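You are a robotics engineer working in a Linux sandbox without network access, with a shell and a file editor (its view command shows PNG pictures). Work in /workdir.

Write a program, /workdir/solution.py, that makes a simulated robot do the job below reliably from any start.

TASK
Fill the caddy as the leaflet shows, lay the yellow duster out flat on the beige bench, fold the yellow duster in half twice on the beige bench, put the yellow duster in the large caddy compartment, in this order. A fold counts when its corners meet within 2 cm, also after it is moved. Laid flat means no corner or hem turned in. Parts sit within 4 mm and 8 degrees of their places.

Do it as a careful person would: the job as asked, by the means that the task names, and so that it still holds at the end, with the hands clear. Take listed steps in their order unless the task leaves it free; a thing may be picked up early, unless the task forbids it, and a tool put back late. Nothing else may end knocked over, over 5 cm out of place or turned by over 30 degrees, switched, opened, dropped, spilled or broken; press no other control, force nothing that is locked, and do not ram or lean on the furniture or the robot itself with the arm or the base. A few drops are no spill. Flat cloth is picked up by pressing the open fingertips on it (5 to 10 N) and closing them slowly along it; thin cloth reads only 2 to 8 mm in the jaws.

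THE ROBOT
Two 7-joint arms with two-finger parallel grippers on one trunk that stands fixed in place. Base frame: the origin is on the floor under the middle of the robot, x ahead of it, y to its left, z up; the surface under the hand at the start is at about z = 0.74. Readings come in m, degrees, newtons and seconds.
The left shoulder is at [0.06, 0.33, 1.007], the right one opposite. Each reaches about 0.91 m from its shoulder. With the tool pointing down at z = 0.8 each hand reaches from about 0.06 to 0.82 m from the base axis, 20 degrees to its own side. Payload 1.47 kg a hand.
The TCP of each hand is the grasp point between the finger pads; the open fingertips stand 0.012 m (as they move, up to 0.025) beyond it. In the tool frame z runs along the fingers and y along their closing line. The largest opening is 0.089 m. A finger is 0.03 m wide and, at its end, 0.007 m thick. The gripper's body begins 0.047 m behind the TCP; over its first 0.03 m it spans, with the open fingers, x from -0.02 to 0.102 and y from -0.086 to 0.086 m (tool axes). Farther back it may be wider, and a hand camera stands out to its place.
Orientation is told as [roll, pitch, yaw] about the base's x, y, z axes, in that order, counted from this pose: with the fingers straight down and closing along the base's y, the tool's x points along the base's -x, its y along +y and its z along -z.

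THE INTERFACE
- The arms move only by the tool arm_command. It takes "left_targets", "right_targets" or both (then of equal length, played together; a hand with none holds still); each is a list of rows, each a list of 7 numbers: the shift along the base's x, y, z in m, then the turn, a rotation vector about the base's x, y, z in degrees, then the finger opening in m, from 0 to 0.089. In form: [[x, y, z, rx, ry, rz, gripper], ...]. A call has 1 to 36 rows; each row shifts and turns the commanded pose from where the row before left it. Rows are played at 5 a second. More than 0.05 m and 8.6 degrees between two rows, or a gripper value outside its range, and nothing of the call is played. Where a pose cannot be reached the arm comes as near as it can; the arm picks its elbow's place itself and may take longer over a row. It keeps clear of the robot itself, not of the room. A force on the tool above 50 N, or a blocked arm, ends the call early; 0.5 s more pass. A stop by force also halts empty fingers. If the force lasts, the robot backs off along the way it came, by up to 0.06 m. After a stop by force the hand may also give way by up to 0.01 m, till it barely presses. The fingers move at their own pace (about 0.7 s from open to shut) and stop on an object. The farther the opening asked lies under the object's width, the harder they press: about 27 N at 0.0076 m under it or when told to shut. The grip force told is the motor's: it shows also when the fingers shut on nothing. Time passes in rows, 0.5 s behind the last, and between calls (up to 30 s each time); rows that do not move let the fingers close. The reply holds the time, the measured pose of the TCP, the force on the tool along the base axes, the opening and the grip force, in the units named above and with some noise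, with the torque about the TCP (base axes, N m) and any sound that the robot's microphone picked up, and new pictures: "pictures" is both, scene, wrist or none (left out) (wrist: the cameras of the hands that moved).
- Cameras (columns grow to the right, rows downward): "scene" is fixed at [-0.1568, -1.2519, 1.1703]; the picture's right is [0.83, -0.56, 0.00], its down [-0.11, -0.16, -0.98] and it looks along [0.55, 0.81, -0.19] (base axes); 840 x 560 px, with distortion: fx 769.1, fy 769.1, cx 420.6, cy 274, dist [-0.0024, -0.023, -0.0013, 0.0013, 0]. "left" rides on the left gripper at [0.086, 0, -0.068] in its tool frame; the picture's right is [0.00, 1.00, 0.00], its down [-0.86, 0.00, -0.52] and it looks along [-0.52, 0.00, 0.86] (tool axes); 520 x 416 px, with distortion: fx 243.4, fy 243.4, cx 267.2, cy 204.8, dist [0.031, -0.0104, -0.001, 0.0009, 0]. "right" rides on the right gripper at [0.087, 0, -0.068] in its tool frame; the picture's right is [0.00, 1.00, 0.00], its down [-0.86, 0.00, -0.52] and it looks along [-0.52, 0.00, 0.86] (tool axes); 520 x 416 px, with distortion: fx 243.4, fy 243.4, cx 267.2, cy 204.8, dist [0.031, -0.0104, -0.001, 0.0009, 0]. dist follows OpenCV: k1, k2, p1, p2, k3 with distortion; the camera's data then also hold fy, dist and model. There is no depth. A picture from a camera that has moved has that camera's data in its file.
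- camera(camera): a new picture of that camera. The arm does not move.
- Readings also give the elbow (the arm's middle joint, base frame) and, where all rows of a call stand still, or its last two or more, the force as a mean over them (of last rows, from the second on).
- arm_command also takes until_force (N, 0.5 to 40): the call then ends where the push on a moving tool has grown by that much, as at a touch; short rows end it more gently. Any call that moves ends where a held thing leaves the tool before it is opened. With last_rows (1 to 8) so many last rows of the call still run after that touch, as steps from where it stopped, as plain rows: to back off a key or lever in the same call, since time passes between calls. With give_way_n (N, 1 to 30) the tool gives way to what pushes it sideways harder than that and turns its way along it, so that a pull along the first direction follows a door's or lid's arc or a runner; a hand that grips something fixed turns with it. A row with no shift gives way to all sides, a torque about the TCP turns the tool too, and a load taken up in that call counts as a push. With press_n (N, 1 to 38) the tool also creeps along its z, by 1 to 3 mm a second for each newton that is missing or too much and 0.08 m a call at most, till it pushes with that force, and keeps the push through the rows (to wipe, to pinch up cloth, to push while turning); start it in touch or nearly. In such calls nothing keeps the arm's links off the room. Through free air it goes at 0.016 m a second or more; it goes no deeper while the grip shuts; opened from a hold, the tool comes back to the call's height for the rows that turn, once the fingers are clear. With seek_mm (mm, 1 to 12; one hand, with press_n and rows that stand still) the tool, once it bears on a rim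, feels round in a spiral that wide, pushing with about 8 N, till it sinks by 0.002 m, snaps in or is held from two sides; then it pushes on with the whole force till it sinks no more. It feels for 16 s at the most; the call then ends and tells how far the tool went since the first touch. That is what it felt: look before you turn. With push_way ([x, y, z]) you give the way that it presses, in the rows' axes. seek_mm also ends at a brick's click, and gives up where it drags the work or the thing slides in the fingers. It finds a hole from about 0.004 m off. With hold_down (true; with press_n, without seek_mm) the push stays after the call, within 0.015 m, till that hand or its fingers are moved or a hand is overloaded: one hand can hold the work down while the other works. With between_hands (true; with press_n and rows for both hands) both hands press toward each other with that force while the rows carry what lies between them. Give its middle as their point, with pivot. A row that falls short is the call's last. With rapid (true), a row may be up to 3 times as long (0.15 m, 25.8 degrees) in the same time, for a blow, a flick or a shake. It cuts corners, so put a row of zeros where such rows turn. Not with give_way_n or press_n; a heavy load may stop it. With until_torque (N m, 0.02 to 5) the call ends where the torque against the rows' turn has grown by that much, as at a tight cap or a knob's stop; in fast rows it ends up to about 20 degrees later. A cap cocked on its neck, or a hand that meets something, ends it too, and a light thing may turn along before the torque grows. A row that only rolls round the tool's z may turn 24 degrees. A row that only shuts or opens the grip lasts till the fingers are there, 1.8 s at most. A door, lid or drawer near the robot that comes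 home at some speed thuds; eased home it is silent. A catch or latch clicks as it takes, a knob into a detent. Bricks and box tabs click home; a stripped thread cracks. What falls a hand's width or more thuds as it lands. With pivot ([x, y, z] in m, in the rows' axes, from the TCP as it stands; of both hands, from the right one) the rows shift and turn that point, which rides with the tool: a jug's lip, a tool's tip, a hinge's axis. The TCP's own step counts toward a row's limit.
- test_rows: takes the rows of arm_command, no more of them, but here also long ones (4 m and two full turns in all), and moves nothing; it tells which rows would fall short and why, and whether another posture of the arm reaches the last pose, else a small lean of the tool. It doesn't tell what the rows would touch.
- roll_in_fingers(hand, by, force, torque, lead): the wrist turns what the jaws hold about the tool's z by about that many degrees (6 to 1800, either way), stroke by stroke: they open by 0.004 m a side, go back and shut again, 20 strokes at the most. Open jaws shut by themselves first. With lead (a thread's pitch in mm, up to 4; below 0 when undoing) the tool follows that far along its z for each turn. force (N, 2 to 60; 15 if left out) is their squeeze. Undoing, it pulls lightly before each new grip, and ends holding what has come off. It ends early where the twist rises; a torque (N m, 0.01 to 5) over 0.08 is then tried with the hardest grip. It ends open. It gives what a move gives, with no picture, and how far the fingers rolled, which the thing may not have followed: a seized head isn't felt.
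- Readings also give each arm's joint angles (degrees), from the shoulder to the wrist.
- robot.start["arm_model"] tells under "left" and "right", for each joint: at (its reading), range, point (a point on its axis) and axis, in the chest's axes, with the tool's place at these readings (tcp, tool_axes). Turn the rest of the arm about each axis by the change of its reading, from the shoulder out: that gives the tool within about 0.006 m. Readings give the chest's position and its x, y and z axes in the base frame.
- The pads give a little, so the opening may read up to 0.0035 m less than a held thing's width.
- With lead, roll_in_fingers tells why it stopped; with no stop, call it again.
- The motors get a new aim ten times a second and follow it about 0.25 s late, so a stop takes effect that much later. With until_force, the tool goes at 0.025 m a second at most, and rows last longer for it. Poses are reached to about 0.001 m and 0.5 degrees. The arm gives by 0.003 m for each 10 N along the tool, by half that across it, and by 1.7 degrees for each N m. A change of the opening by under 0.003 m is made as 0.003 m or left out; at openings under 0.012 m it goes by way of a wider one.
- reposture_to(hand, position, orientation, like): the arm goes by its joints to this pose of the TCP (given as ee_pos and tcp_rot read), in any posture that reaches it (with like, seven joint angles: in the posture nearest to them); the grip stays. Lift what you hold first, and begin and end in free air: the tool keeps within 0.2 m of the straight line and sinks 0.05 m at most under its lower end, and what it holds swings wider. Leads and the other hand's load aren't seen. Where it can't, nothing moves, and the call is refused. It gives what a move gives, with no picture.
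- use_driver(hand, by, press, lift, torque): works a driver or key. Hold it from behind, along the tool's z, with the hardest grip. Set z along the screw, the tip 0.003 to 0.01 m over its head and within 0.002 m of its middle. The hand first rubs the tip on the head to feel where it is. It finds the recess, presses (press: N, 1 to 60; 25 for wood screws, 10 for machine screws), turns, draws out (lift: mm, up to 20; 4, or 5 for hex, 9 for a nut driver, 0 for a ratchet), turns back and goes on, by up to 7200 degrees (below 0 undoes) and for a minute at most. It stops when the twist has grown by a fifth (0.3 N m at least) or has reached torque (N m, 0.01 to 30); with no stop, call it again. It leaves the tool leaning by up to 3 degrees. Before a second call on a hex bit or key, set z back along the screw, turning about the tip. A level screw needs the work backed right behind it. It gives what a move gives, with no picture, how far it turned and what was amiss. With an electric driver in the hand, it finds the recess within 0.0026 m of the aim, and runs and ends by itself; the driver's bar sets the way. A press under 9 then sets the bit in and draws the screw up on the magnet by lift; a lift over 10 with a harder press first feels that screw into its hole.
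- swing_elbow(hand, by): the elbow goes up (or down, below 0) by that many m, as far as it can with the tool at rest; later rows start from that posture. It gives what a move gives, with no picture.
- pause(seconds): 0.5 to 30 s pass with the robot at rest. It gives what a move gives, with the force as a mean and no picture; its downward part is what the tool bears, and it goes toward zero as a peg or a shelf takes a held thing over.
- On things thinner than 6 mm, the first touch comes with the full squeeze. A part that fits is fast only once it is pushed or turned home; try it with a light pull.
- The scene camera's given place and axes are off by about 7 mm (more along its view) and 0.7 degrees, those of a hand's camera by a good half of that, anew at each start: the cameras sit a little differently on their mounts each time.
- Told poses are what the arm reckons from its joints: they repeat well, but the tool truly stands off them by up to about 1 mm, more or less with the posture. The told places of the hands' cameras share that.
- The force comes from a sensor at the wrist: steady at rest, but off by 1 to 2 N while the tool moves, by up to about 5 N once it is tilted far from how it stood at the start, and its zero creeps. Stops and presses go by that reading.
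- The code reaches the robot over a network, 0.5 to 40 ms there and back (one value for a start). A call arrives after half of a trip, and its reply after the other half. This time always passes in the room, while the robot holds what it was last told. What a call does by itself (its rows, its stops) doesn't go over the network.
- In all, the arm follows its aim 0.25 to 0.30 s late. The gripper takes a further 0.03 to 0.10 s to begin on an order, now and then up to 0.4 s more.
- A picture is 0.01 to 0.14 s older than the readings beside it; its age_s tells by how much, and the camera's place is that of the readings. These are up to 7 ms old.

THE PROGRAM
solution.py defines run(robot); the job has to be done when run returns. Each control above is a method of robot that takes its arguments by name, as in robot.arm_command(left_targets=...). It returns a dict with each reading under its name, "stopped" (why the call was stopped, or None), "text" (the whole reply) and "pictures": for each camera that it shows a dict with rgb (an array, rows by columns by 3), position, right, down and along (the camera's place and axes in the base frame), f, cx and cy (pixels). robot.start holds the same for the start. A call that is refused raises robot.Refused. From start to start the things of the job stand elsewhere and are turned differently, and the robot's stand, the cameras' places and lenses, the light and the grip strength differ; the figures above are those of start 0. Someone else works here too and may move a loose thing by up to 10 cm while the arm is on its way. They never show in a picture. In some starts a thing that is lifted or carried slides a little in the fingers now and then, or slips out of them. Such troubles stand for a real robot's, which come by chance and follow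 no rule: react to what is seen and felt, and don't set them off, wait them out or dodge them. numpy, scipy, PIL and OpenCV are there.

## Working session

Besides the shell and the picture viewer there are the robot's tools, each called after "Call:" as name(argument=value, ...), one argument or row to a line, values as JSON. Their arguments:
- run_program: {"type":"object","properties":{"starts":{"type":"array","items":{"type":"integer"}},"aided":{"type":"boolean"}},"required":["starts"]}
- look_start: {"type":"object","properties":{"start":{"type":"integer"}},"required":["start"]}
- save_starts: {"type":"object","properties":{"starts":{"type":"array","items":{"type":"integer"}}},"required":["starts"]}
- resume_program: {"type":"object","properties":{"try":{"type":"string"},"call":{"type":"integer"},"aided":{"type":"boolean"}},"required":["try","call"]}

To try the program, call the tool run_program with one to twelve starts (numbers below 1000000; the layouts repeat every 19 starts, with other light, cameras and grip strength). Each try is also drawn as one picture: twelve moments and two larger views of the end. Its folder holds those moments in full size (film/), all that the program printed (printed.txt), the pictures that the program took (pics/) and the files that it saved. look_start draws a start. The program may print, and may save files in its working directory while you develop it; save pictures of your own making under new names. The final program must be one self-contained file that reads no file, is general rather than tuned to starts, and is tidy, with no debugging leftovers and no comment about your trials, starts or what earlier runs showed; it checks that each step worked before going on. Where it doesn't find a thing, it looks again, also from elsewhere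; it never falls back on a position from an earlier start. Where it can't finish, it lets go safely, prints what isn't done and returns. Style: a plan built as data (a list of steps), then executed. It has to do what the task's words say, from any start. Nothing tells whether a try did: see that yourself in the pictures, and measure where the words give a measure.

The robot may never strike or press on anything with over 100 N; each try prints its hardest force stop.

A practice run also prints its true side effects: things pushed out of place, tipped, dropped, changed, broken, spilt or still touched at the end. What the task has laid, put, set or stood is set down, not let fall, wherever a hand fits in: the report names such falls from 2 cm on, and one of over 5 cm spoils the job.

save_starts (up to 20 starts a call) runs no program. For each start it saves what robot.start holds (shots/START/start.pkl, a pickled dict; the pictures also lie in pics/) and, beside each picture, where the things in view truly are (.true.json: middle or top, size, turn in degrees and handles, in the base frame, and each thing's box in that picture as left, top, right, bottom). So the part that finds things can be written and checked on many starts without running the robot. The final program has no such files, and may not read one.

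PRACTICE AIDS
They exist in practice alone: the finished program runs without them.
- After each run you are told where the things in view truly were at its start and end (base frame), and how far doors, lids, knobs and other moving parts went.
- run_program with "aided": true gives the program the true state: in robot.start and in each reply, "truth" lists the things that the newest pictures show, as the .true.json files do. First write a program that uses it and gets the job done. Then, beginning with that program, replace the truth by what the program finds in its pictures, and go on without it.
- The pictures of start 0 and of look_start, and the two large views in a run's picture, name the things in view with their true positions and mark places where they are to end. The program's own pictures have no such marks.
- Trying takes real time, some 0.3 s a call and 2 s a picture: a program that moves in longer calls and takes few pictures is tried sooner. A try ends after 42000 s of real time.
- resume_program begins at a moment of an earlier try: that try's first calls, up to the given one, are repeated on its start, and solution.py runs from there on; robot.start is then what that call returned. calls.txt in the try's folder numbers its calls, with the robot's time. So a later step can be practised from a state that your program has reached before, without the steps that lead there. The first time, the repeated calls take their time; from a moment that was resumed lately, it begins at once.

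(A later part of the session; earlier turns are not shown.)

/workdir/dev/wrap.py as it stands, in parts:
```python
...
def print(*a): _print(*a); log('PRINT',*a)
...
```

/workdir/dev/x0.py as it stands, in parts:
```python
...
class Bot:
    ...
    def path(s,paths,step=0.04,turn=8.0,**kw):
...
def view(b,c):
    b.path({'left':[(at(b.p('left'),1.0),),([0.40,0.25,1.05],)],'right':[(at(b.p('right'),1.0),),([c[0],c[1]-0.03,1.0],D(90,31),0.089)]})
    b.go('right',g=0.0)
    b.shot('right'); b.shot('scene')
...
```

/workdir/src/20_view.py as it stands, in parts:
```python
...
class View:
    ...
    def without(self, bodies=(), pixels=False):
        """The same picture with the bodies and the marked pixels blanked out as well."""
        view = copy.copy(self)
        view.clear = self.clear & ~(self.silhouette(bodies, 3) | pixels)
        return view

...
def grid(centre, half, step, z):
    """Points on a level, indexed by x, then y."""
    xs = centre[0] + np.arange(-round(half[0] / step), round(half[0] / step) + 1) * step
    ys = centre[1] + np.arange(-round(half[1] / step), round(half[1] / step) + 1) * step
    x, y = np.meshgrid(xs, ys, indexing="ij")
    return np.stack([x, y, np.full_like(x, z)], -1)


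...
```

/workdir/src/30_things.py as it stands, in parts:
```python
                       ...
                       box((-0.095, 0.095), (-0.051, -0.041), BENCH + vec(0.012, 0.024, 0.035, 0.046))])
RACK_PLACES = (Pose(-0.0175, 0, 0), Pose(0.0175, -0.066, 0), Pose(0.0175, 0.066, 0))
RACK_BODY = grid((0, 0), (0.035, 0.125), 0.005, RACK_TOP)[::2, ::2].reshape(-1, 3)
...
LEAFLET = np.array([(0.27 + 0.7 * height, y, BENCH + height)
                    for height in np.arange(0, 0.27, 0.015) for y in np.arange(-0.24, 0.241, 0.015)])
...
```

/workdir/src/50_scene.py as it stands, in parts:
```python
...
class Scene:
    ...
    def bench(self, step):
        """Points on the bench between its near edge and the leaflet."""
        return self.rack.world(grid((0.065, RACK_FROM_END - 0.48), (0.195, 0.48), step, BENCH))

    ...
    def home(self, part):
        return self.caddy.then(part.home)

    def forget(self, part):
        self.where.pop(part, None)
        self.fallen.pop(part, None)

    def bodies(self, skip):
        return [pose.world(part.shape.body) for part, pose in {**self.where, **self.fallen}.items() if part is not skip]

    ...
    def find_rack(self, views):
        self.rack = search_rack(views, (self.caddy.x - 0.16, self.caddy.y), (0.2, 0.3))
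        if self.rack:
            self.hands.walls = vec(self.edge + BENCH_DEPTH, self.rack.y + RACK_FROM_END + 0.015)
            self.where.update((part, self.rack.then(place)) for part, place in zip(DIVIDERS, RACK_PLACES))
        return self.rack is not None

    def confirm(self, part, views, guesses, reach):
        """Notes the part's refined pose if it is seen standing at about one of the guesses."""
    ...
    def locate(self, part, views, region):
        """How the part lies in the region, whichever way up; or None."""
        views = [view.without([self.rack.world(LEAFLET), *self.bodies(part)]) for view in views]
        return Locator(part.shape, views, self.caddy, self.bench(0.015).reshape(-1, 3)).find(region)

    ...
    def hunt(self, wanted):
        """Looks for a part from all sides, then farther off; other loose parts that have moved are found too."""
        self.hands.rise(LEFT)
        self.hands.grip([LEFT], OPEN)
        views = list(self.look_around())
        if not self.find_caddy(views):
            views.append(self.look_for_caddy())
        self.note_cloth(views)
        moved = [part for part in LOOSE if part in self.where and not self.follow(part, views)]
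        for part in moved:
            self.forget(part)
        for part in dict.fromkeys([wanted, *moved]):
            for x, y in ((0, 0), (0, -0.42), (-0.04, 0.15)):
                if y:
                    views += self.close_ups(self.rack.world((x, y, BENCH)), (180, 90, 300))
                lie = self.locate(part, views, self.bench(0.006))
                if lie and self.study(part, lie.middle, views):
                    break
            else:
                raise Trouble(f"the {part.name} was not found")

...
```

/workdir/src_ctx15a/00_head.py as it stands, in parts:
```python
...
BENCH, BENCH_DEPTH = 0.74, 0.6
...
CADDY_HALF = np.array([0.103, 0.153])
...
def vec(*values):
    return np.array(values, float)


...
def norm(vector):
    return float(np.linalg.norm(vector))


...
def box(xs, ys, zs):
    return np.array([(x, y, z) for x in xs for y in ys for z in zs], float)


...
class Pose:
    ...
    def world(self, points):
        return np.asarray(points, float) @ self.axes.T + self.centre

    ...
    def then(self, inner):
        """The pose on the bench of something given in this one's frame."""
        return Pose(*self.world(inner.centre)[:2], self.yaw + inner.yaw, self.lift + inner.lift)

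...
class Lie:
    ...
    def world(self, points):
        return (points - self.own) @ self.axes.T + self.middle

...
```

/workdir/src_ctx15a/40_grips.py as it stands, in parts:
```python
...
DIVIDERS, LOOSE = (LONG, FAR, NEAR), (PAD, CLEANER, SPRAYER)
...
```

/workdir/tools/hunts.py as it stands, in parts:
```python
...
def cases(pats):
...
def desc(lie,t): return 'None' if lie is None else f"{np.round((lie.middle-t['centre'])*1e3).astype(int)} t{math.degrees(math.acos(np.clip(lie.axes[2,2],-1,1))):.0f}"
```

View /workdir/viz/m.png

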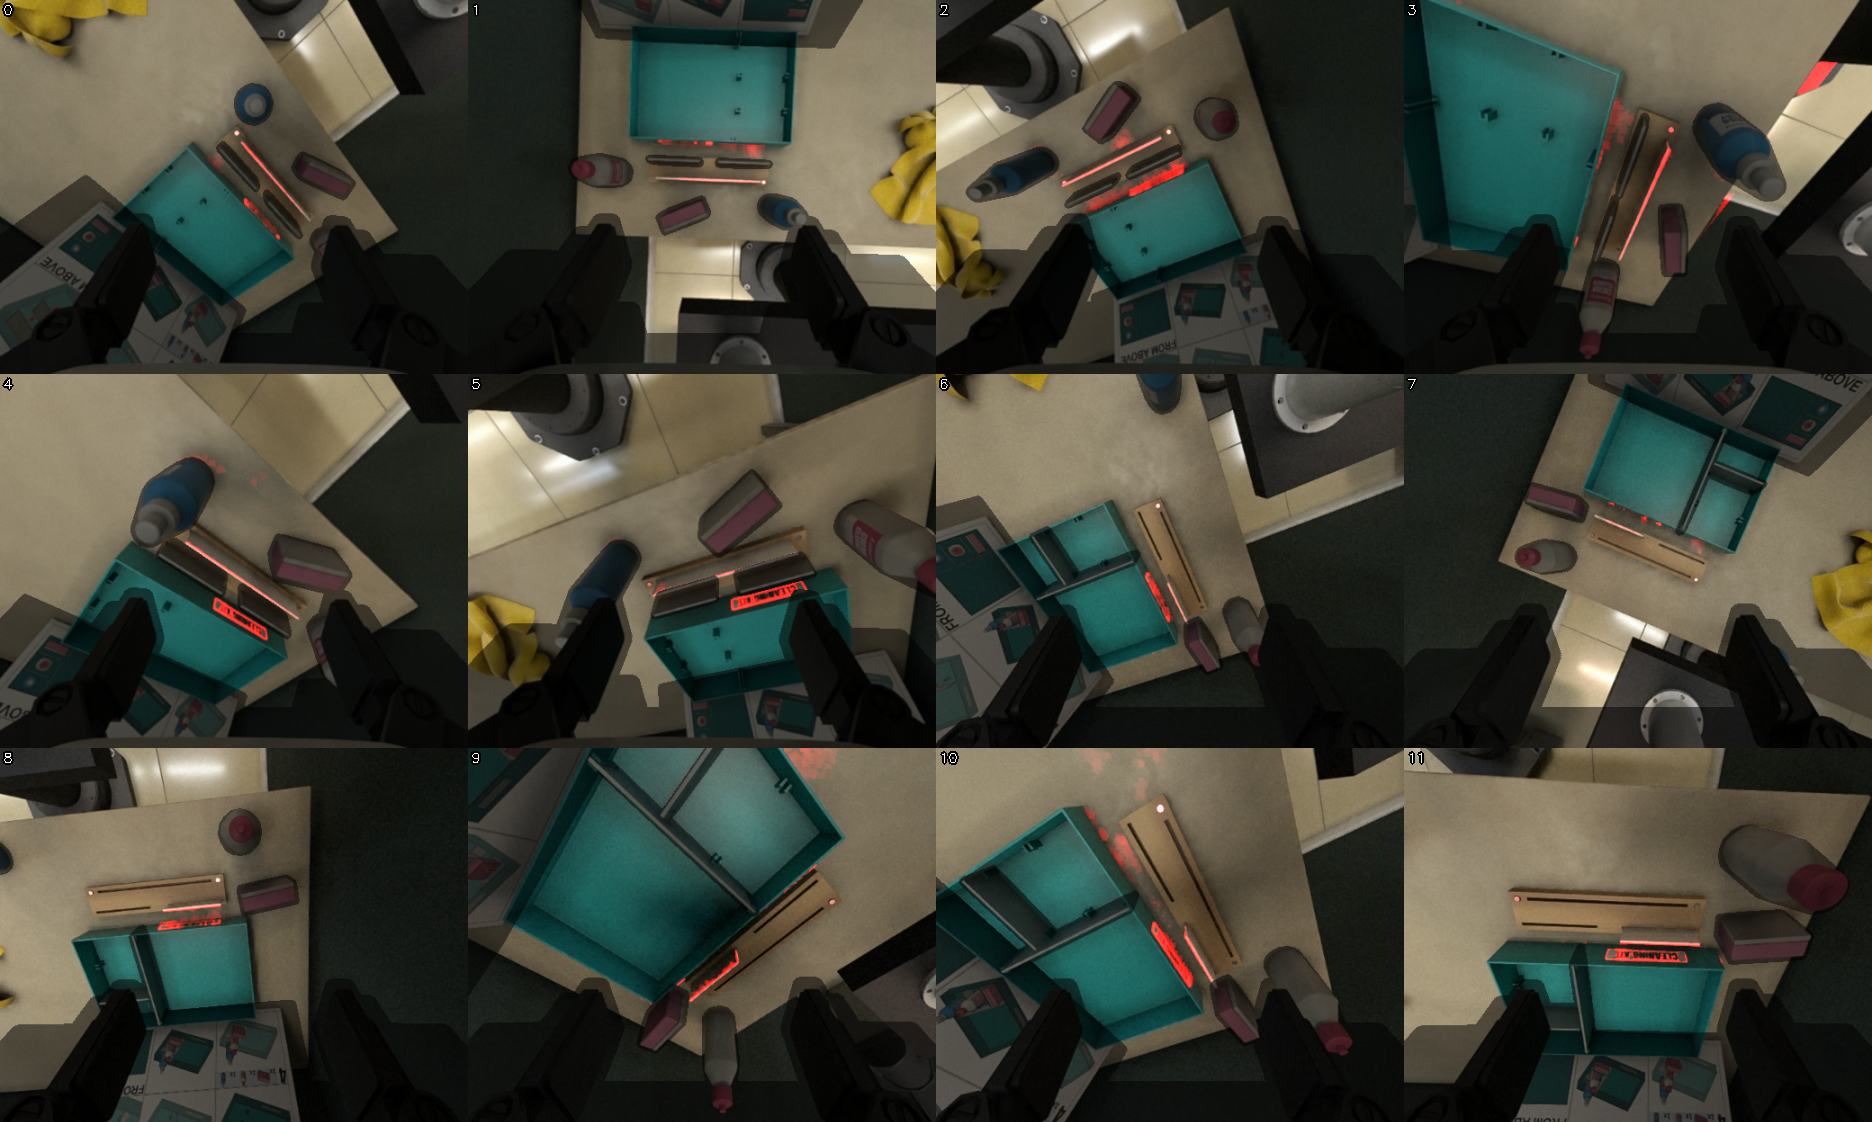

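```bash
cd /workdir; python - <<'E'
import sys; sys.path.insert(0,'tools'); from sub import sub
sub('30_things.py',('''RACK_PLACES =''','''CADDY_LABEL = box([-CADDY_HALF[0]], (-0.005, 0.106), BENCH + vec(0.011, 0.038))
RACK_PLACES ='''))
sub('50_scene.py',('''        views = [view.without([self.rack.world(LEAFLET), *self.bodies(part)]) for view in views]
''','''        others = [self.rack.world(LEAFLET), self.caddy.world(CADDY_LABEL), *self.bodies(part)]
        views = [view.without(others) for view in views]
'''),
('''            self.where.update((part, self.rack.then(place)) for part, place in zip(DIVIDERS, RACK_PLACES))
''','''            self.where.update((part, self.slot(part)) for part in DIVIDERS)
'''),
('''    def forget(self, part):''','''    def slot(self, part):
        """The pose of a divider in the rack."""
        return self.rack.then(RACK_PLACES[DIVIDERS.index(part)])

    def forget(self, part):'''),
('''        for part in dict.fromkeys([wanted, *moved]):
''','''        in_rack = wanted in DIVIDERS and self.confirm(wanted, views, [self.slot(wanted)], 4)
        for part in moved if in_rack else [wanted, *moved]:
'''))
E
grep -n 'hunt(' src/*.py; cd tools; cat > a.py <<'E'
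from hunts import *
import multiprocessing as mp
def lg(*a):
    if a[0]=='follow': lib.fs=a[3]
    if a[0]=='LOCATE': lib.ls=a[1:3]
lib.log=lg
LAB=lib.CADDY_LABEL.copy()
def one(p):
  out=[]
  for name,s,part,t,VA,VC in cases([p]):
    if part not in DIVIDERS or not VA: continue
    sl=s.slot(part); ok=s.confirm(part,VA,[sl],4); s.forget(part); o=f"{name} {part.name[:4]} off{norm((t['centre']-sl.centre)[:2])*1e3:.0f} z{t['centre'][2]} t{t['tilt']} slot {lib.fs}"
    for lab in (LAB*[1,0,1],LAB):
        lib.CADDY_LABEL=lab; lie=s.locate(part,VA,s.bench(0.006)); o+=f' | {desc(lie,t)} {lib.ls[0]} {lib.ls[1]}'
    lie=s.locate(part,VA+VC,grid(t['centre'],(0.08,0.08),0.004,BENCH)); o+=f' | {desc(lie,t)} {lib.ls[0]} {lib.ls[1]}'
    out.append(o)
  return out
with mp.Pool(2) as P:
    for o in P.imap(one,sorted(os.path.basename(d) for d in glob.glob('/workdir/runs/0[89]*_start*'))):
        for l in o: print(l,flush=True)
E
time OMP_NUM_THREADS=1 python a.py 2>&1 | tail -40
```

```text
src/50_scene.py:200:            self.hunt(part)
src/50_scene.py:202:    def hunt(self, wanted):
src/60_caddy.py:25:                    scene.hunt(part)
084_start400#109 far  off126 z0.766 t0 slot 0.29 | [-1  0  5] t2 39 0.9 | [-2  1  5] t179 39 0.91 | [-1  0  4] t1 73 0.91
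084_start405#107 far  off2 z0.765 t10 slot 0.99 | [-4 -1  1] t179 51 0.95 | [-4 -1  1] t180 51 0.95 | [-4 -1  2] t179 86 0.91
087_start429#225 near off2 z0.765 t10 slot 0.97 | [-3  1  0] t1 33 0.9 | [-3  1  0] t179 34 0.9 | [-3  1  2] t2 82 0.9
087_start433#71 long off2 z0.765 t10 slot 0.99 | [-6 -1  2] t175 43 0.83 | [-6 -1  2] t7 44 0.83 | [-6  0  3] t7 84 0.78
087_start434#73 long off174 z0.775 t92 slot 0.26 | [-1 -1  0] t95 426 1.0 | [ 0 -1 -2] t96 426 1.0 | [ 0 -1 -1] t88 769 1.0
087_start436#71 long off1 z0.765 t0 slot 1.0 | [ 0 -3  4] t3 54 0.87 | [ 0 -4  4] t4 53 0.86 | [-2 -2  3] t173 91 0.87
089_start508#139 far  off204 z0.745 t90 slot 0.3 | [ 0 -3 -1] t99 177 1.0 | [ 0 -3 -1] t99 177 1.0 | [-1 -3  0] t81 320 0.99
089_start520#71 long off1 z0.765 t10 slot 1.0 | [-6  1  4] t6 61 0.88 | [-7  1  4] t173 60 0.89 | [-7 -3  2] t173 105 0.88
090_start522#147 near off119 z0.745 t90 slot 0.3 | [0 0 1] t90 231 1.0 | [1 0 1] t87 230 1.0 | [1 0 2] t94 398 1.0
090_start522#376 near off350 z0.762 t180 slot 0.3 | [ 4 -1  4] t173 29 0.84 | [2 0 4] t8 28 0.86 | [ 7  2 21] t157 55 0.79
091_start547#71 long off1 z0.765 t0 slot 0.99 | [ -2 -14   4] t6 50 0.84 | [ -1 -14   4] t3 50 0.85 | [ -1 -15   4] t3 87 0.82
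091_start548#136 near off2 z0.765 t0 slot 1.0 | [ 8  1 31] t41 23 0.7 | [-1  1  3] t3 21 0.81 | [1 1 2] t179 46 0.82
091_start549#93 long off171 z0.766 t0 slot 0.26 | [-9  0  2] t4 57 0.81 | [-8  0  2] t2 57 0.81 | [-8  1  2] t174 109 0.82
real	1m22.893s
user	2m31.692s
sys	0m2.642s
```

```bash
cd /workdir; python - <<'E'
import sys; sys.path.insert(0,'tools'); from sub import sub
sub('50_scene.py',('''        in_rack = wanted in DIVIDERS and self.confirm(wanted, views, [self.slot(wanted)], 4)
        for part in moved if in_rack else [wanted, *moved]:
''','''        slotted = wanted in DIVIDERS and self.confirm(wanted, views, [self.slot(wanted), self.home(wanted)], 4)
        for part in moved if slotted else [wanted, *moved]:
'''))
E
grep -E '^(STEP|PRINT|SEE|TAKE|SIDE|QUARTER|STOWED)|peek' runs/091_start549/log.txt | sed -n '9,$p' | cut -c1-190
```

```text
STEP check the filled caddy
STEP lay the duster out flat
SEE 0.384 0.0277 [197. 113. 233. 219.] curl 25 blunt 21.7 ruf 7613 open 0.41 top 0.791 gaps [84, 215, 156, 160, 186, 237] at [ 0.42  -0.012] z [0, 7, 0, 0]
SEE 1.029 0.0054 [303. 300. 307. 304.] curl 6 blunt 5.9 ruf 0 open 1.0 top 0.747 gaps [302, 300, 293, 303, 426, 421] at [ 0.497 -0.18 ] z [0, 0, 0, 6]
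STEP fold the duster in half
SEE 0.523 0.0028 [152. 309. 153. 303.] curl 4 blunt 3.9 ruf 0 open 0.51 top 0.746 gaps [300, 2, 297, 7, 301, 296] at [ 0.336 -0.159] z [2, 1, 0, 0]
  #367 camera scene peek<halve<execute
STEP fold the duster in half again
SIDE (411.7,-312.6,90.29) 0.3061 -0.1827
SEE 0.522 0.0032 [308. 152. 303. 153.] curl 1 blunt 4.2 ruf 0 open 0.53 top 0.746 gaps [301, 2, 298, 7, 302, 297] at [0.357 0.094] z [2, -1, -2, 0]
SIDE (204.4,19.4,0.21) 0.3053 0.0246
  #390 camera scene peek<take_side<quarter
TAKE 0.0029 28.0
SEE 0.261 0.0039 [150. 155. 151. 154.] curl 13 blunt 4.1 ruf 0 open 0.27 top 0.756 gaps [1, 5, 6, 6, 5, 6] at [0.51  0.097] z [2, 3, 5, 0]
QUARTER (158.8,-15.2,0.05) 0.3061
  #413 camera scene peek<quarter<execute
STEP put the duster in the large compartment
SIDE (436.4,98.2,-88.43) 0.1544 -0.2074
SEE 0.262 0.0035 [151. 150. 157. 153.] curl 14 blunt 4.4 ruf 0 open 0.27 top 0.758 gaps [2, 4, 7, 6, 6, 7] at [0.206 0.094] z [0, 2, 4, -1]
SIDE (202.2,20.6,-0.27) 0.1541 0.0268
  #435 camera scene peek<take_side<stow
SEE 0.262 0.0041 [151. 149. 157. 153.] curl 15 blunt 4.5 ruf 0 open 0.27 top 0.758 gaps [2, 4, 7, 6, 6, 7] at [0.206 0.094] z [0, 2, 4, -1]
SIDE (201.8,20.7,-0.31) 0.1542 0.0272
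  #455 camera scene peek<take_side<stow
SEE 0.261 0.0038 [151. 149. 157. 153.] curl 15 blunt 4.6 ruf 0 open 0.27 top 0.758 gaps [2, 4, 7, 6, 6, 7] at [0.206 0.094] z [0, 2, 4, -1]
SIDE (202.2,20.7,-0.29) 0.1541 0.0268
  #475 camera scene peek<take_side<stow
SEE 0.262 0.0037 [152. 150. 157. 154.] curl 14 blunt 4.2 ruf 0 open 0.27 top 0.758 gaps [2, 4, 7, 6, 6, 7] at [0.206 0.094] z [0, 2, 4, -1]
PRINT Could not put the duster in the large compartment: the duster's side could not be gripped.
STEP lay the duster out flat
SEE 0.261 0.0038 [151. 150. 157. 153.] curl 14 blunt 4.4 ruf 0 open 0.27 top 0.758 gaps [2, 4, 7, 6, 6, 7] at [0.206 0.094] z [0, 2, 4, -1]
SEE 0.255 0.0359 [220.  56. 280. 136.] curl 22 blunt 11.1 ruf 1280 open 0.29 top 0.781 gaps [110, 171, 194, 59, 246, 74] at [ 0.448 -0.137] z [0, 0, 8, 26]
SEE 0.493 0.0562 [227. 427. 224.  99.] curl 3 blunt 4.5 ruf 0 open 0.52 top 0.757 gaps [298, 300, 297, 301, 436, 5] at [ 0.514 -0.183] z [12, 3, 14, 0]
SEE 0.875 0.005 [262. 291. 262. 308.] curl 14 blunt 6.7 ruf 1004 open 0.85 top 0.776 gaps [226, 291, 243, 306, 394, 364] at [ 0.493 -0.173] z [0, 10, 35, 0]
SEE 1.03 0.0047 [306. 301. 304. 304.] curl 12 blunt 6.1 ruf 0 open 0.98 top 0.753 gaps [304, 304, 300, 296, 432, 420] at [ 0.508 -0.156] z [0, 0, 0, 12]
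STEP fold the duster in half
SEE 0.524 0.0038 [151. 308. 152. 308.] curl 9 blunt 4.6 ruf 0 open 0.51 top 0.751 gaps [7, 302, 8, 300, 308, 294] at [ 0.335 -0.16 ] z [0, 1, 1, 0]
  #640 camera scene peek<halve<execute
STEP fold the duster in half again
SIDE (410.2,-314.5,90.31) 0.3082 -0.1812
SEE 0.526 0.0042 [306. 152. 309. 153.] curl 2 blunt 5.2 ruf 0 open 0.53 top 0.748 gaps [7, 303, 8, 302, 310, 295] at [0.358 0.094] z [-1, 0, 1, 0]
SIDE (204.3,19.1,0.11) 0.3078 0.0247
  #663 camera scene peek<take_side<quarter
TAKE 0.0029 27.7
SEE 0.265 0.0035 [150. 155. 156. 154.] curl 10 blunt 4.5 ruf 0 open 0.28 top 0.755 gaps [2, 5, 8, 5, 8, 5] at [0.515 0.095] z [4, 3, 2, 0]
QUARTER (160.8,-17.0,0.17) 0.3082
  #686 camera scene peek<quarter<execute
STEP put the duster in the large compartment
SIDE (440.9,96.0,-89.56) 0.1545 -0.212
SEE 0.266 0.0036 [152. 150. 156. 158.] curl 8 blunt 4.0 ruf 0 open 0.27 top 0.755 gaps [5, 6, 8, 9, 10, 5] at [0.206 0.095] z [6, 1, 0, -2]
SIDE (203.1,20.8,0.10) 0.1538 0.0259
  #709 camera scene peek<take_side<stow
SEE 0.266 0.0044 [152. 150. 156. 158.] curl 9 blunt 3.9 ruf 0 open 0.27 top 0.755 gaps [5, 6, 8, 9, 10, 5] at [0.206 0.095] z [6, 1, 0, -2]
SIDE (203.2,20.6,0.05) 0.1539 0.0258
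  #729 camera scene peek<take_side<stow
SEE 0.266 0.004 [152. 150. 156. 158.] curl 9 blunt 3.5 ruf 0 open 0.27 top 0.755 gaps [5, 6, 8, 9, 10, 5] at [0.206 0.095] z [6, 1, 0, -2]
SIDE (203.1,20.7,0.18) 0.1538 0.0259
  #749 camera scene peek<take_side<stow
SEE 0.266 0.0039 [152. 150. 156. 158.] curl 9 blunt 3.8 ruf 0 open 0.27 top 0.755 gaps [5, 6, 8, 9, 10, 5] at [0.206 0.095] z [6, 1, 0, -2]
PRINT Could not put the duster in the large compartment: the duster's side could not be gripped.
STEP lay the duster out flat
SEE 0.267 0.0033 [153. 150. 156. 159.] curl 8 blunt 3.9 ruf 0 open 0.27 top 0.755 gaps [5, 6, 8, 9, 10, 5] at [0.206 0.095] z [6, 1, 0, -2]
SEE 0.273 0.0322 [301.  76. 244. 142.] curl 2 blunt 53.7 ruf 3031 open 0.31 top 0.803 gaps [190, 77, 159, 100, 258, 90] at [ 0.442 -0.181] z [0, 0, 0, 0]
SEE 0.715 0.0226 [141. 333. 311. 307.] curl 1 blunt 12.0 ruf 3174 open 0.71 top 0.764 gaps [170, 269, 304, 293, 431, 171] at [ 0.471 -0.187] z [0, 1, 2, 0]
SEE 1.033 0.0047 [305. 306. 304. 301.] curl 15 blunt 4.4 ruf 0 open 1.0 top 0.755 gaps [302, 300, 302, 302, 434, 419] at [ 0.508 -0.153] z [9, 0, 0, 14]
SEE 1.032 0.0034 [301. 300. 306. 309.] curl 8 blunt 3.3 ruf 0 open 0.99 top 0.751 gaps [301, 296, 307, 307, 434, 423] at [ 0.513 -0.169] z [0, 7, 3, 0]
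STEP fold the duster in half
SEE 0.517 0.0057 [162. 303. 139. 310.] curl 12 blunt 6.2 ruf 70 open 0.51 top 0.761 gaps [35, 303, 9, 306, 297, 312] at [ 0.347 -0.171] z [0, 0, 0, 2]
  #912 camera scene peek<halve<execute
STEP fold the duster in half again
SIDE (421.5,-317.7,93.98) 0.3064 -0.1925
SEE 0.517 0.0058 [302. 137. 310. 165.] curl 14 blunt 5.9 ruf 456 open 0.52 top 0.762 gaps [38, 300, 9, 306, 297, 309] at [0.356 0.083] z [0, -10, 0, 2]
SIDE (204.8,18.9,0.33) 0.3056 0.0242
  #935 camera scene peek<take_side<quarter
TAKE 0.0029 27.9
SEE 0.265 0.007 [150. 164. 157. 146.] curl 18 blunt 7.4 ruf 1021 open 0.28 top 0.769 gaps [39, 28, 10, 14, 14, 28] at [0.514 0.083] z [3, 13, 0, 2]
QUARTER (156.5,-7.0,-4.64) 0.3064
  #958 camera scene peek<quarter<execute
PRINT Could not fold the duster in half again: the duster's corners do not meet.
STEP lay the duster out flat
SEE 0.264 0.0082 [149. 164. 156. 146.] curl 18 blunt 7.6 ruf 1010 open 0.28 top 0.769 gaps [39, 28, 10, 14, 14, 28] at [0.514 0.083] z [3, 13, 0, 2]
SEE 0.273 0.0275 [241. 148. 158. 104.] curl 16 blunt 21.8 ruf 2933 open 0.3 top 0.787 gaps [149, 120, 124, 71, 144, 87] at [ 0.429 -0.154] z [3, 38, 0, 0]
SEE 0.714 0.0073 [307. 219. 300. 201.] curl 14 blunt 4.7 ruf 16 open 0.7 top 0.76 gaps [157, 305, 104, 307, 317, 346] at [ 0.511 -0.176] z [0, 0, 0, 0]
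SEE 1.043 0.0035 [306. 304. 307. 306.] curl 13 blunt 4.1 ruf 0 open 1.0 top 0.753 gaps [304, 307, 305, 300, 432, 428] at [ 0.507 -0.159] z [0, 0, 0, 12]
STEP fold the duster in half
SEE 0.507 0.0061 [136. 305. 161. 305.] curl 6 blunt 5.0 ruf 400 open 0.51 top 0.758 gaps [10, 306, 73, 282, 297, 290] at [ 0.359 -0.159] z [0, 0, 0, 0]
  #1076 camera scene peek<halve<execute
STEP fold the duster in half again
SIDE (407.5,-308.3,87.57) 0.3047 -0.1785
SEE 0.504 0.0066 [304. 160. 304. 136.] curl 9 blunt 5.6 ruf 447 open 0.5 top 0.758 gaps [10, 306, 70, 283, 297, 291] at [0.353 0.074] z [0, -1, 0, 0]
SIDE (204.5,19.6,-0.05) 0.3039 0.0245
  #1099 camera scene peek<take_side<quarter
TAKE 0.0029 27.9
SEE 0.266 0.0066 [148. 167. 155. 148.] curl 26 blunt 6.6 ruf 1293 open 0.27 top 0.773 gaps [23, 27, 75, 48, 37, 52] at [0.512 0.08 ] z [6, 12, 0, 0]
QUARTER (168.7,-1.4,-3.66) 0.3047
  #1122 camera scene peek<quarter<execute
PRINT Could not fold the duster in half again: the duster's corners do not meet.
STEP lay the duster out flat
SEE 0.266 0.0051 [148. 167. 155. 147.] curl 27 blunt 6.1 ruf 1336 open 0.27 top 0.773 gaps [23, 27, 75, 48, 37, 52] at [0.512 0.08 ] z [6, 12, 0, 0]
SEE 0.399 0.052 [359.  88. 217. 217.] curl 2 blunt 19.1 ruf 4343 open 0.42 top 0.777 gaps [177, 282, 88, 280, 368, 204] at [ 0.556 -0.164] z [0, 13, 0, 1]
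SEE 0.812 0.0243 [304. 316. 188. 308.] curl 3 blunt 23.3 ruf 526 open 0.8 top 0.762 gaps [269, 300, 183, 243, 409, 260] at [ 0.556 -0.121] z [0, 0, 0, 0]
SEE 1.032 0.0032 [305. 304. 305. 301.] curl 10 blunt 4.2 ruf 0 open 0.99 top 0.751 gaps [302, 299, 302, 303, 434, 419] at [ 0.509 -0.163] z [0, 10, 4, 0]
SEE 1.016 0.0084 [308. 299. 293. 307.] curl 10 blunt 8.8 ruf 11 open 0.99 top 0.764 gaps [303, 300, 279, 291, 432, 396] at [ 0.534 -0.162] z [0, 0, 0, 23]
SEE 1.035 0.0031 [305. 304. 306. 302.] curl 11 blunt 3.9 ruf 0 open 0.99 top 0.753 gaps [302, 299, 304, 300, 431, 421] at [ 0.509 -0.161] z [0, 12, 1, 0]
SEE 1.04 0.0088 [307. 303. 306. 306.] curl 23 blunt 10.8 ruf 0 open 1.0 top 0.763 gaps [305, 303, 295, 298, 431, 418] at [ 0.505 -0.159] z [0, 0, 0, 22]
SEE 0.948 0.0089 [257. 301. 301. 309.] curl 9 blunt 5.3 ruf 2390 open 0.92 top 0.758 gaps [231, 290, 303, 305, 425, 369] at [ 0.531 -0.188] z [0, 2, 6, 0]
SEE 1.041 0.007 [306. 306. 305. 305.] curl 22 blunt 9.5 ruf 0 open 0.99 top 0.762 gaps [304, 297, 296, 300, 429, 416] at [ 0.506 -0.16 ] z [0, 0, 0, 21]
SEE 1.051 0.0037 [307. 304. 308. 307.] curl 9 blunt 3.9 ruf 0 open 0.99 top 0.75 gaps [304, 302, 305, 305, 431, 429] at [ 0.509 -0.161] z [0, 9, 1, 0]
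STEP fold the duster in half
SEE 0.513 0.0092 [151. 309. 146. 309.] curl 4 blunt 10.4 ruf 0 open 0.51 top 0.758 gaps [5, 307, 4, 305, 308, 304] at [ 0.337 -0.158] z [5, 0, 0, 2]
  #1397 camera scene peek<halve<execute
STEP fold the duster in half again
SIDE (410.0,-313.0,90.61) 0.3091 -0.181
SEE 0.516 0.0099 [307. 145. 310. 154.] curl 3 blunt 10.1 ruf 0 open 0.51 top 0.759 gaps [11, 304, 4, 304, 308, 300] at [0.361 0.091] z [4, -6, 0, 2]
SIDE (205.0,18.5,0.34) 0.3088 0.0239
  #1420 camera scene peek<take_side<quarter
TAKE 0.0029 28.5
SEE 0.256 0.0062 [149. 144. 156. 158.] curl 28 blunt 6.7 ruf 25 open 0.26 top 0.769 gaps [19, 19, 4, 5, 3, 17] at [0.518 0.092] z [2, 17, 0, 1]
QUARTER (163.5,-16.9,0.71) 0.3091
  #1443 camera scene peek<quarter<execute
STEP put the duster in the large compartment
SIDE (446.5,95.4,-91.47) 0.1507 -0.2175
SEE 0.26 0.0052 [156. 151. 147. 157.] curl 25 blunt 6.6 ruf 0 open 0.27 top 0.767 gaps [19, 20, 4, 5, 3, 18] at [0.206 0.092] z [-1, 14, -3, -2]
SIDE (203.1,21.7,-0.86) 0.1514 0.0259
  #1465 camera scene peek<take_side<stow
SEE 0.26 0.0057 [156. 150. 147. 157.] curl 26 blunt 6.6 ruf 0 open 0.27 top 0.767 gaps [19, 20, 4, 5, 3, 18] at [0.206 0.092] z [-1, 14, -3, -2]
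SIDE (203.1,21.8,-0.96) 0.1517 0.0259
  #1485 camera scene peek<take_side<stow
TAKE 0.0044 28.1
  #1509 camera scene peek<check_stowed<stow
STOWED 0.249 0.0058 [154. 153. 153. 137.] ruf 0 [[-67.0, -65.0], [87.0, -68.0], [71.0, 85.0], [-82.0, 71.0]] open 0.26 top 0.775 gaps [17, 18, 4, 5, 8, 15] at [0.436 0.5  ] z [6, 19, 4, 6]
STEP check the caddy once more
PRINT The job is done.
```

```bash
cd /workdir; grep -E '^  #(43[6-9]|44[0-2]|39[1-7]|1489|149[0-2]) ' runs/091_start549/log.txt | cut -c1-520; echo; grep -A12 -E '^HALVE' runs/091_start549/log.txt | grep -E 'HALVE|PINCH|halve<exec' | grep -v 'see<' | cut -c1-330; grep -n 'class Arm' -B3 -A52 src/10_hands.py
```

```text
  #391 586s/700 travel<hover<take_side l:[0.2251 0.0354 0.8629] [-29.8  0.1 90.4] F[-0.3 -0.8 0.4] T[ 0.1 -0.01 0.05] w0.0889 j[72, -20, 2, 159, -45, 41, 19]
  #392 587s/701 grip<hover<take_side l:[0.2252 0.0353 0.863 ] [-29.8  0.1 90.3] F[-0.2 -0.4 0.3] T[0.06 0.  0.03] w0.0889 j[72, -20, 2, 159, -45, 41, 19]
  #393 camera left unmoved<hover<take_side
  #394 589s/705 take_side<quarter<execute l:[0.248 0.0357 0.7436] [-29.9  0.1 90.4] F[-0.4 -0.2 0.5] T[ 0.03 -0.01 0.01] w0.0889 j[63, 8, 2, 154, -82, 28, 52]
  #395 594s/719 take_side<quarter<execute l:[0.2168 0.0354 0.7705] [-40.3 -0.2 90.1] F[ 0.1 -0.4 2.3] T[ 0.06 -0.03 0.03] w0.0029 j[70, 4, 10, 156, -77, 42, 59]
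  #396 599s/746 quarter<execute l:[0.4773 0.0398 0.7796] [-0.1 0.3 90.7] F[-1.3 0.6 3.4] T[-0.05 -0.03 0. ] w0.0029 j[54, 25, -19, 120, 13, 37, -64]
  #397 600s/752 grip<let_fall_flat<quarter l:[0.4768 0.04  0.7779] [-0.1 0.3 90.7] F[ 0.1 0.1 -0.2] T[-0.02 0.02 0.01] w0.0208 j[54, 25, -19, 120, 14, 37, -64]
  #436 660s/844 travel<hover<take_side l:[0.223 0.0509 0.8629] [-29.9  0.1 89.7] F[-0.4 0.  0.1] T[ 0.  -0.04 0. ] w0.0889 j[71, -23, 2, 162, -45, 41, 18]
  #437 661s/845 grip<hover<take_side l:[0.2231 0.0505 0.8628] [-29.9  0.  89.7] F[-0.3 -0.1 -0.3] T[ 0.01 -0.06 0.01] w0.0889 j[71, -23, 2, 162, -45, 41, 18]
  #438 camera left unmoved<hover<take_side
  #439 663s/847 take_side<stow<execute l:[0.2446 0.0508 0.7447] [-30.  0.  89.6] F[-0.4 -0.4 0.1] T[ 0.05 -0.04 0.03] w0.0889 j[60, 6, 4, 156, -84, 27, 54] left hand out of reach, approached as far as the arm can: row 7 (row 7: the arm would meet the robot's body; short by 0.004 m and 0.0 degrees)
  #440 665s/850 take_side<stow<execute l:[0.214 0.0509 0.8043] [-29.9  0.  89.6] F[-0.5 -0.2 -0.1] T[ 0.03 -0.07 0.01] w0.0889 j[65, -11, 8, 163, -58, 32, 34]
  #441 667s/852 rise<see<take_side l:[0.2147 0.0509 0.9508] [-29.8  0.1 89.6] F[-0.7 -0.3 0.3] T[ 0.02 -0.08 0.01] w0.0889 j[75, -36, 3, 156, -33, 57, 5]
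  #442 668s/852 travel<park<see r:[ 0.3899 -0.5301 1.057 ] [ 0.1 -0.2 180. ] F[-0.1 0.4 0.2] T[-0.05 -0.04 0. ] w0.02 j[-30, -18, -1, 120, -1, 78, -31]
  #1489 2797s/4291 take_side<stow<execute l:[0.2476 0.0513 0.7434] [-30.1  0.  88.9] F[-0.4 -0.5 0.5] T[ 0.07 -0.02 0.06] w0.0884 j[59, 7, 4, 156, -86, 27, 54]
  #1490 2801s/4304 take_side<stow<execute l:[0.2162 0.0519 0.7716] [-40.  0. 89.] F[ 0.4 -1.  2.6] T[ 0.1 -0.05 0.08] w0.0044 j[66, 0, 13, 160, -79, 40, 59]
  #1491 2805s/4321 stow<execute l:[0.3177 0.0496 1.064 ] [-10.1  0.2 89.2] F[-0.3 -0.6 -0.2] T[ 0.08 -0.09 0.03] w0.0044 j[73, -26, -17, 127, -16, 73, -29]
  #1492 2807s/4335 travel<stow<execute l:[0.4365 0.4645 1.0742] [-10.  -0.2 88.9] F[-0.3 -0.3 -0.3] T[ 0.04 -0.09 0.02] w0.0044 j[-23, -23, 1, 124, 4, 69, -114]

HALVE 24 0 (0, 0) {'left': (0.513,-0.049,-96), 'right': (0.483,-0.312,84)} {'left': (0.474,-0.028,-90), 'right': (0.474,-0.292,90)}
  #347 498s/537 pinch<halve<execute l:[ 0.5127 -0.0498 0.7669] [ -0.2  0. -96.6] F[0.4 0.4 0.1] T[-0.07 0.06 -0.01] w0.0497 j[40, 38, 0, 98, 0, 44, 123] r:[ 0.4835 -0.3119 0.7671] [ 0.1 0.1 83.6] F[-0.1 0.2 0.2] T[-0.04 -0.05 0. ] w0.0499 j[-1, 13, 3, 139, -2, 28, 100]
  #348 505s/560 pinch<halve<execute l:[ 0.5138 -0.0505 0.7673] [ 0.1 -0.2 -96.4] F[-0.9 0.5 8.3] T[0.04 0.01 0. ] w0.0031 j[40, 38, 0, 98, 0, 44, 123] r:[ 0.4843 -0.3116 0.7663] [-0.3 0. 83.7] F[0.2 0.6 5.6] T[ 0.06 -0.02 0. ] w0.0029 j[0, 14, 3, 139, -2, 27, 100]
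PINCH [0.0031, 0.0029] [array([ 1.2, -1.2,  0.2]), array([ 1.3,  0.1, -0.8])]
  #349 513s/590 halve<execute l:[ 0.3197 -0.0269 0.8361] [ 0.  0.1 -89.9] F[-0.3 -0.1 -0.1] T[ 0.01 -0.04 -0.01] w0.0031 j[47, 6, 7, 133, -1, 41, 145] r:[ 0.3209 -0.2915 0.8379] [ 3.3 0.4 90. ] F[0.1 0.2 0.1] T[-0.03 0.  -0.01] w0.0029 j[2, -27, 7, 165, 5, 45, 95]
  #350 516s/603 halve<execute l:[ 0.4744 -0.0282 0.7678] [ 0.2  0. -90. ] F[-1. -0.4 6.3] T[-0.01 0.08 0. ] w0.0029 j[41, 31, 0, 110, 0, 39, 131] r:[ 0.4739 -0.2922 0.7673] [ 0. -0.1 90. ] F[-1. -0.1 3.5] T[-0.02 0.02 0.01] w0.0029 j[-1, 12, 6, 140, -3, 27, 97]
  #351 518s/610 release<halve<execute l:[ 0.473 -0.0275 0.8241] [ 0.1 -0.1 -90. ] F[-0.3 0.  0.4] T[-0.01 -0.04 0. ] w0.02 j[41, 24, 0, 109, 0, 46, 131] r:[ 0.4731 -0.2916 0.8258] [-0.1 -0.1 90. ] F[-0.1 0.1 0.2] T[-0.01 -0.03 0. ] w0.02 j[-1, 3, 7, 139, 0, 37, 96]
HALVE 24 0 (0, 0) {'left': (0.507,-0.025,-90), 'right': (0.509,-0.289,90)} {'left': (0.474,-0.028,-90), 'right': (0.474,-0.292,90)}
  #620 1028s/1493 pinch<halve<execute l:[ 0.5078 -0.0251 0.7674] [ -0.1  0. -89.8] F[0.5 0.2 0.3] T[-0.03 0.06 -0.01] w0.0497 j[39, 35, -1, 104, 1, 42, 128] r:[ 0.5092 -0.2899 0.7678] [ 0.1 0. 90.6] F[-0.3 0.5 0. ] T[-0.08 -0.08 0.03] w0.0497 j[4, 17, 0, 133, 0, 30, 95]
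  #621 1035s/1517 pinch<halve<execute l:[ 0.509 -0.0266 0.767 ] [ 0.5 -0.2 -89.6] F[-0.4 0.1 6.9] T[ 0.  -0.04 0. ] w0.0029 j[40, 35, -1, 104, 1, 41, 128] r:[ 0.5103 -0.2896 0.7664] [-0.3 -0.1 90.4] F[ 0.2 -0.2 7. ] T[-0.09 -0.03 0.02] w0.0031 j[4, 17, 0, 133, 0, 30, 95]
PINCH [0.0029, 0.0031] [array([ 1.6, -1.5, -0.1]), array([ 1.1, -0.2, -0.7])]
  #622 1043s/1543 halve<execute l:[ 0.3187 -0.0264 0.8377] [ -0.5  0.2 -89.7] F[-0.6 -0.1 0.4] T[ 0.01 -0.08 -0.02] w0.0029 j[46, 6, 8, 133, -1, 42, 145] r:[ 0.3209 -0.2924 0.8372] [ 3.  0.6 90. ] F[-0.4 0.3 -0.3] T[-0.06 -0.06 0.02] w0.0029 j[5, -27, 4, 165, 2, 45, 97]
  #623 1046s/1555 halve<execute l:[ 0.4735 -0.0277 0.7678] [ -0.4  0.1 -89.8] F[-1.9 -0.4 8.2] T[-0.06 0.09 0.01] w0.0029 j[40, 31, 1, 110, 0, 40, 131] r:[ 0.4748 -0.2928 0.7671] [ 0. -0.1 90. ] F[-1.1 0.2 5.6] T[-0.07 0.08 0.02] w0.0031 j[2, 12, 2, 140, -1, 27, 96]
  #624 1049s/1563 release<halve<execute l:[ 0.472 -0.0264 0.8253] [ -0.5  0.2 -89.7] F[-0.4 0.1 -0.2] T[-0.01 -0.06 -0.02] w0.02 j[40, 24, 0, 109, 0, 47, 131] r:[ 0.4734 -0.2922 0.8246] [ 0. -0.1 90.1] F[ 0.  0.2 -0.1] T[-0.04 -0.01 0.02] w0.02 j[2, 3, 3, 139, 0, 37, 95]
HALVE 24 0 (0, 0) {'left': (0.509,-0.036,-88), 'right': (0.517,-0.302,92)} {'left': (0.474,-0.027,-90), 'right': (0.474,-0.293,90)}
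  #892 1540s/2249 pinch<halve<execute l:[ 0.5085 -0.0357 0.7663] [ 0.  -0.1 -88.2] F[-0.7 -0.2 0.2] T[ 0.02 -0.08 0. ] w0.0497 j[40, 36, -1, 102, 1, 42, 130] r:[ 0.5171 -0.3019 0.7669] [ 0.1 0.1 92. ] F[0.2 0.1 0.5] T[-0.01 0.02 0.03] w0.0497 j[3, 18, 0, 131, 0, 31, 92]
  #893 1548s/2272 pinch<halve<execute l:[ 0.5101 -0.0381 0.7672] [ 0.3 -0.2 -88.1] F[-0.8 -0.2 6.8] T[ 0.02 -0.09 -0.01] w0.0031 j[41, 36, -2, 101, 1, 42, 130] r:[ 0.5189 -0.3012 0.7664] [-0.6 0. 91.8] F[-0.1 1.2 7.1] T[-0.04 0.05 0.02] w0.0031 j[4, 18, 0, 131, 0, 30, 92]
PINCH [0.0031, 0.0031] [array([ 1.4, -2. ,  0.1]), array([ 1.9,  0.9, -0.7])]
  #894 1555s/2301 halve<execute l:[ 0.302 -0.0254 0.8409] [ -0.3  0.2 -89.8] F[-0.9 -2.8 -0.1] T[-0.05 -0.12 -0.01] w0.0023 j[48, 4, 8, 135, -1, 41, 146] r:[ 0.3042 -0.2937 0.842 ] [ 4.3 0.3 90. ] F[0. 3. 0.2] T[ 0.03 -0.02 0.01] w0.0031 j[4, -31, 5, 167, 4, 48, 95]
  #895 1558s/2313 halve<execute l:[ 0.4735 -0.027  0.7686] [ -0.2  0. -89.8] F[-1.9 -2.7 7. ] T[-0.02 0.09 0. ] w0.0023 j[41, 31, 0, 110, 0, 39, 131] r:[ 0.4732 -0.2937 0.7674] [ 0.6 -0.2 90.1] F[-0.8 2.4 5. ] T[0.06 0.11 0.02] w0.0031 j[0, 12, 4, 140, -1, 28, 96]
  #896 1561s/2323 release<halve<execute l:[ 0.4721 -0.0256 0.8245] [ -0.4  0.3 -89.9] F[-0.3 -0.3 0.1] T[ 0.05 -0.04 0. ] w0.0203 j[41, 24, 0, 109, 0, 47, 131] r:[ 0.472 -0.2945 0.8264] [ 0.6 -0.2 90.1] F[ 0.2 0.2 -0.3] T[-0.03 0.01 0.02] w0.0203 j[0, 3, 4, 139, 0, 38, 95]
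HALVE 24 0 (0, 0) {'left': (0.508,-0.026,-90), 'right': (0.508,-0.293,90)} {'left': (0.474,-0.027,-90), 'right': (0.474,-0.293,90)}
  #1056 1878s/2824 pinch<halve<execute l:[ 0.5086 -0.0258 0.7677] [ -0.1  0. -90.2] F[-0.3 -0.4 0.4] T[ 0.06 -0.04 0.01] w0.0499 j[39, 35, 0, 103, 0, 42, 128] r:[ 0.5073 -0.2929 0.7676] [ 0. -0.1 89.8] F[0.2 0.3 0.4] T[-0.04 0.02 0.02] w0.0497 j[4, 17, 0, 133, 0, 30, 95]
  #1057 1885s/2848 pinch<halve<execute l:[ 0.5095 -0.0277 0.7673] [ 0.3  0. -90.2] F[-0.9 -0.4 6.9] T[ 0.03 -0.03 0. ] w0.0029 j[39, 35, 0, 103, 0, 42, 128] r:[ 0.5091 -0.2923 0.7663] [-0.2 0.2 89.7] F[0. 1.3 7. ] T[-0.06 0.02 0.02] w0.0029 j[5, 17, 0, 133, 0, 30, 96]
PINCH [0.0029, 0.0029] [array([ 1.5, -1.8,  0.2]), array([ 1.6,  0.6, -0.8])]
  #1058 1893s/2874 halve<execute l:[ 0.3175 -0.0242 0.8366] [ -0.4 -0.2 -89.8] F[-0.8 -2.9 -0.1] T[-0.06 -0.12 0. ] w0.0029 j[45, 6, 9, 134, -1, 41, 144] r:[ 0.3217 -0.2931 0.8376] [ 3.3 0.2 90.1] F[0.4 3.4 0.2] T[0.  0.05 0.02] w0.0029 j[4, -26, 4, 165, 3, 45, 96]
  #1059 1895s/2886 halve<execute l:[ 0.4732 -0.0257 0.7682] [ -0.2 -0.4 -89.8] F[-1.5 -2.2 6.4] T[-0.03 0.01 0. ] w0.0029 j[37, 31, 3, 111, -2, 39, 132] r:[ 0.475 -0.293  0.7669] [-0.1 -0.1 90.1] F[-0.4 2.1 6. ] T[-0.05 0.11 0.02] w0.0029 j[2, 12, 3, 140, -1, 27, 96]
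  #1060 1898s/2896 release<halve<execute l:[ 0.472 -0.0239 0.8241] [ -0.5  0. -89.8] F[-0.4 -0.1 -0.1] T[ 0.03 -0.05 -0.01] w0.0195 j[38, 24, 3, 110, -2, 47, 132] r:[ 0.4728 -0.2933 0.8241] [ 0.1 0. 90.1] F[-0.4 0.5 0. ] T[-0.06 -0.04 0.02] w0.0195 j[2, 3, 3, 139, 0, 37, 95]
HALVE 24 0 (0, 0) {'left': (0.508,-0.029,-90), 'right': (0.508,-0.296,90)} {'left': (0.474,-0.026,-90), 'right': (0.474,-0.294,90)}
  #1377 2598s/4002 pinch<halve<execute l:[ 0.5087 -0.0291 0.767 ] [ 0.1  0.1 -89.8] F[-0.4 0.3 0.1] T[-0.05 -0.05 0.02] w0.0499 j[41, 35, -2, 103, 2, 42, 128] r:[ 0.5083 -0.2955 0.7676] [ 0.  0. 90.1] F[0.3 0.2 0.4] T[-0.02 0.04 0.03] w0.0499 j[-2, 17, 6, 133, -4, 30, 97]
  #1378 2605s/4024 pinch<halve<execute l:[ 0.5097 -0.0302 0.7671] [ 0.2  0. -90. ] F[-0.9 -1.  5.8] T[0.05 0.  0. ] w0.0029 j[41, 35, -2, 102, 2, 42, 127] r:[ 0.51  -0.2958 0.7663] [-0.6 0.1 89.8] F[0.2 0.1 6.9] T[-0.1 -0.01 0.03] w0.0031 j[-2, 17, 6, 133, -4, 29, 97]
PINCH [0.0029, 0.0031] [array([ 1.5, -1.7, -0. ]), array([ 1.6,  0.2, -0.8])]
  #1379 2614s/4054 halve<execute l:[ 0.318 -0.025  0.8373] [ -0.3 -0.1 -89.9] F[ 0.1 -0.2 0.2] T[0.02 0.03 0.03] w0.0029 j[48, 6, 6, 134, 0, 41, 144] r:[ 0.3204 -0.2938 0.8365] [ 3.2 0.4 90.2] F[-0.2 0.5 0. ] T[-0.05 -0.02 0.03] w0.0031 j[-2, -27, 11, 165, 7, 45, 92]
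  #1380 2616s/4066 halve<execute l:[ 0.4723 -0.0256 0.7678] [ -0.3 -0.1 -89.9] F[-0.5 -1.  5.6] T[0.06 0.06 0.02] w0.0029 j[41, 30, -1, 111, 1, 39, 130] r:[ 0.4746 -0.294  0.7671] [ 0. -0.1 90.1] F[-0.3 -0.3 6.9] T[-0.02 -0.03 0.04] w0.0031 j[-6, 12, 10, 140, -5, 28, 98]
  #1381 2620s/4078 release<halve<execute l:[ 0.471 -0.0243 0.8243] [ -0.4  0. -90. ] F[ 0. -0.3 0.1] T[0.06 0.01 0.01] w0.0195 j[42, 24, -1, 110, 1, 46, 130] r:[ 0.473 -0.2942 0.8245] [ 0. -0.1 90.1] F[0.2 0.5 0.2] T[-0.06 0.04 0.03] w0.0195 j[-6, 3, 11, 139, -1, 37, 96]
1-
2-# ---------------------------------------------------------------- moving
3-
4:class Arm:
5-    """The joints of one arm, to choose postures with the elbow upright and to foresee reach."""
6-
7-    def __init__(self, hand, model, chest):
8-        self.hand = hand
9-        self.side = 1 if hand == LEFT else -1
10-        self.rest = np.array(model["at"], float)
11-        self.points = np.array([*model["point"], model["tcp"]], float) + chest
12-        self.spins = np.array(model["axis"], float)
13-        self.axes = np.array(model["tool_axes"], float).T
14-
15-    def outward(self, place):
16-        return bearing(place - SHOULDER[self.hand])
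17-
18-    def forward(self, joints):
19-        """The joints' places and the TCP, the joints' axes, and the tool's axes."""
20-        points, spins, axes = self.points.copy(), self.spins.copy(), np.eye(3)
21-        for k, own in enumerate(turn(self.spins * (joints - self.rest)[:, None])):
22-            spins[k] = axes @ self.spins[k]
23-            axes = axes @ own
24-            points[k + 1] = points[k] + axes @ (self.points[k + 1] - self.points[k])
25-        return points, spins, axes @ self.axes
26-
27-    def solve(self, place, axes):
28-        """Joint angles for the pose, well within the joints' ends, or None."""
29-        out = self.outward(place - 0.25 * axes[:, 2])
30-        wrist = (yaw_and_lean(axes)[0] - out) % 360 - 180
31-        joints, free = vec(-self.side * out, 10, 0, 105, 0, 65, self.side * wrist), [0, 1, 3, 4, 5, 6]
32-        for _ in range(25):
33-            points, spins, now = self.forward(joints)
34-            error = np.concatenate([place - points[7], 0.3 * Rotation.from_matrix(axes @ now.T).as_rotvec()])
35-            if norm(error) < 1e-4:
36-                fine = joints[3] > 42 and joints[3] < 170 and joints[5] > 12 and abs(joints[6]) < 165
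37-                return joints if fine and abs(joints[4]) < 90 else None
38-            slopes = np.hstack([np.cross(spins, points[7] - points[:7]), 0.3 * spins])[free].T
39-            change = np.degrees(np.linalg.solve(slopes.T @ slopes + 2e-5 * np.eye(6), slopes.T @ error))
40-            joints[free] += change * min(1.0, 25 / np.abs(change).max())
41-        return None
42-
43-    def drawn_in(self, joints, distance):
44-        """The posture with the tool so much nearer to the shoulder, if there is one."""
45-        points, _, axes = self.forward(joints)
46-        nearer = self.solve(points[7] - distance * heading(self.outward(points[7])), axes) if distance else None
47-        return joints if nearer is None else nearer
48-
49-    def leftmost(self, joints):
50-        """How far the housings of the elbow and the wrist stand out along y."""
51-        points, spins, _ = self.forward(joints)
52-        return max(points[k, 1] + length * spins[k, 1] + radius * math.sqrt(max(1 - spins[k, 1] ** 2, 0))
53-                   for k, length, radius in ((3, 0.13, 0.045), (5, 0.088, 0.035)))
54-
55-
56-@dataclass
```

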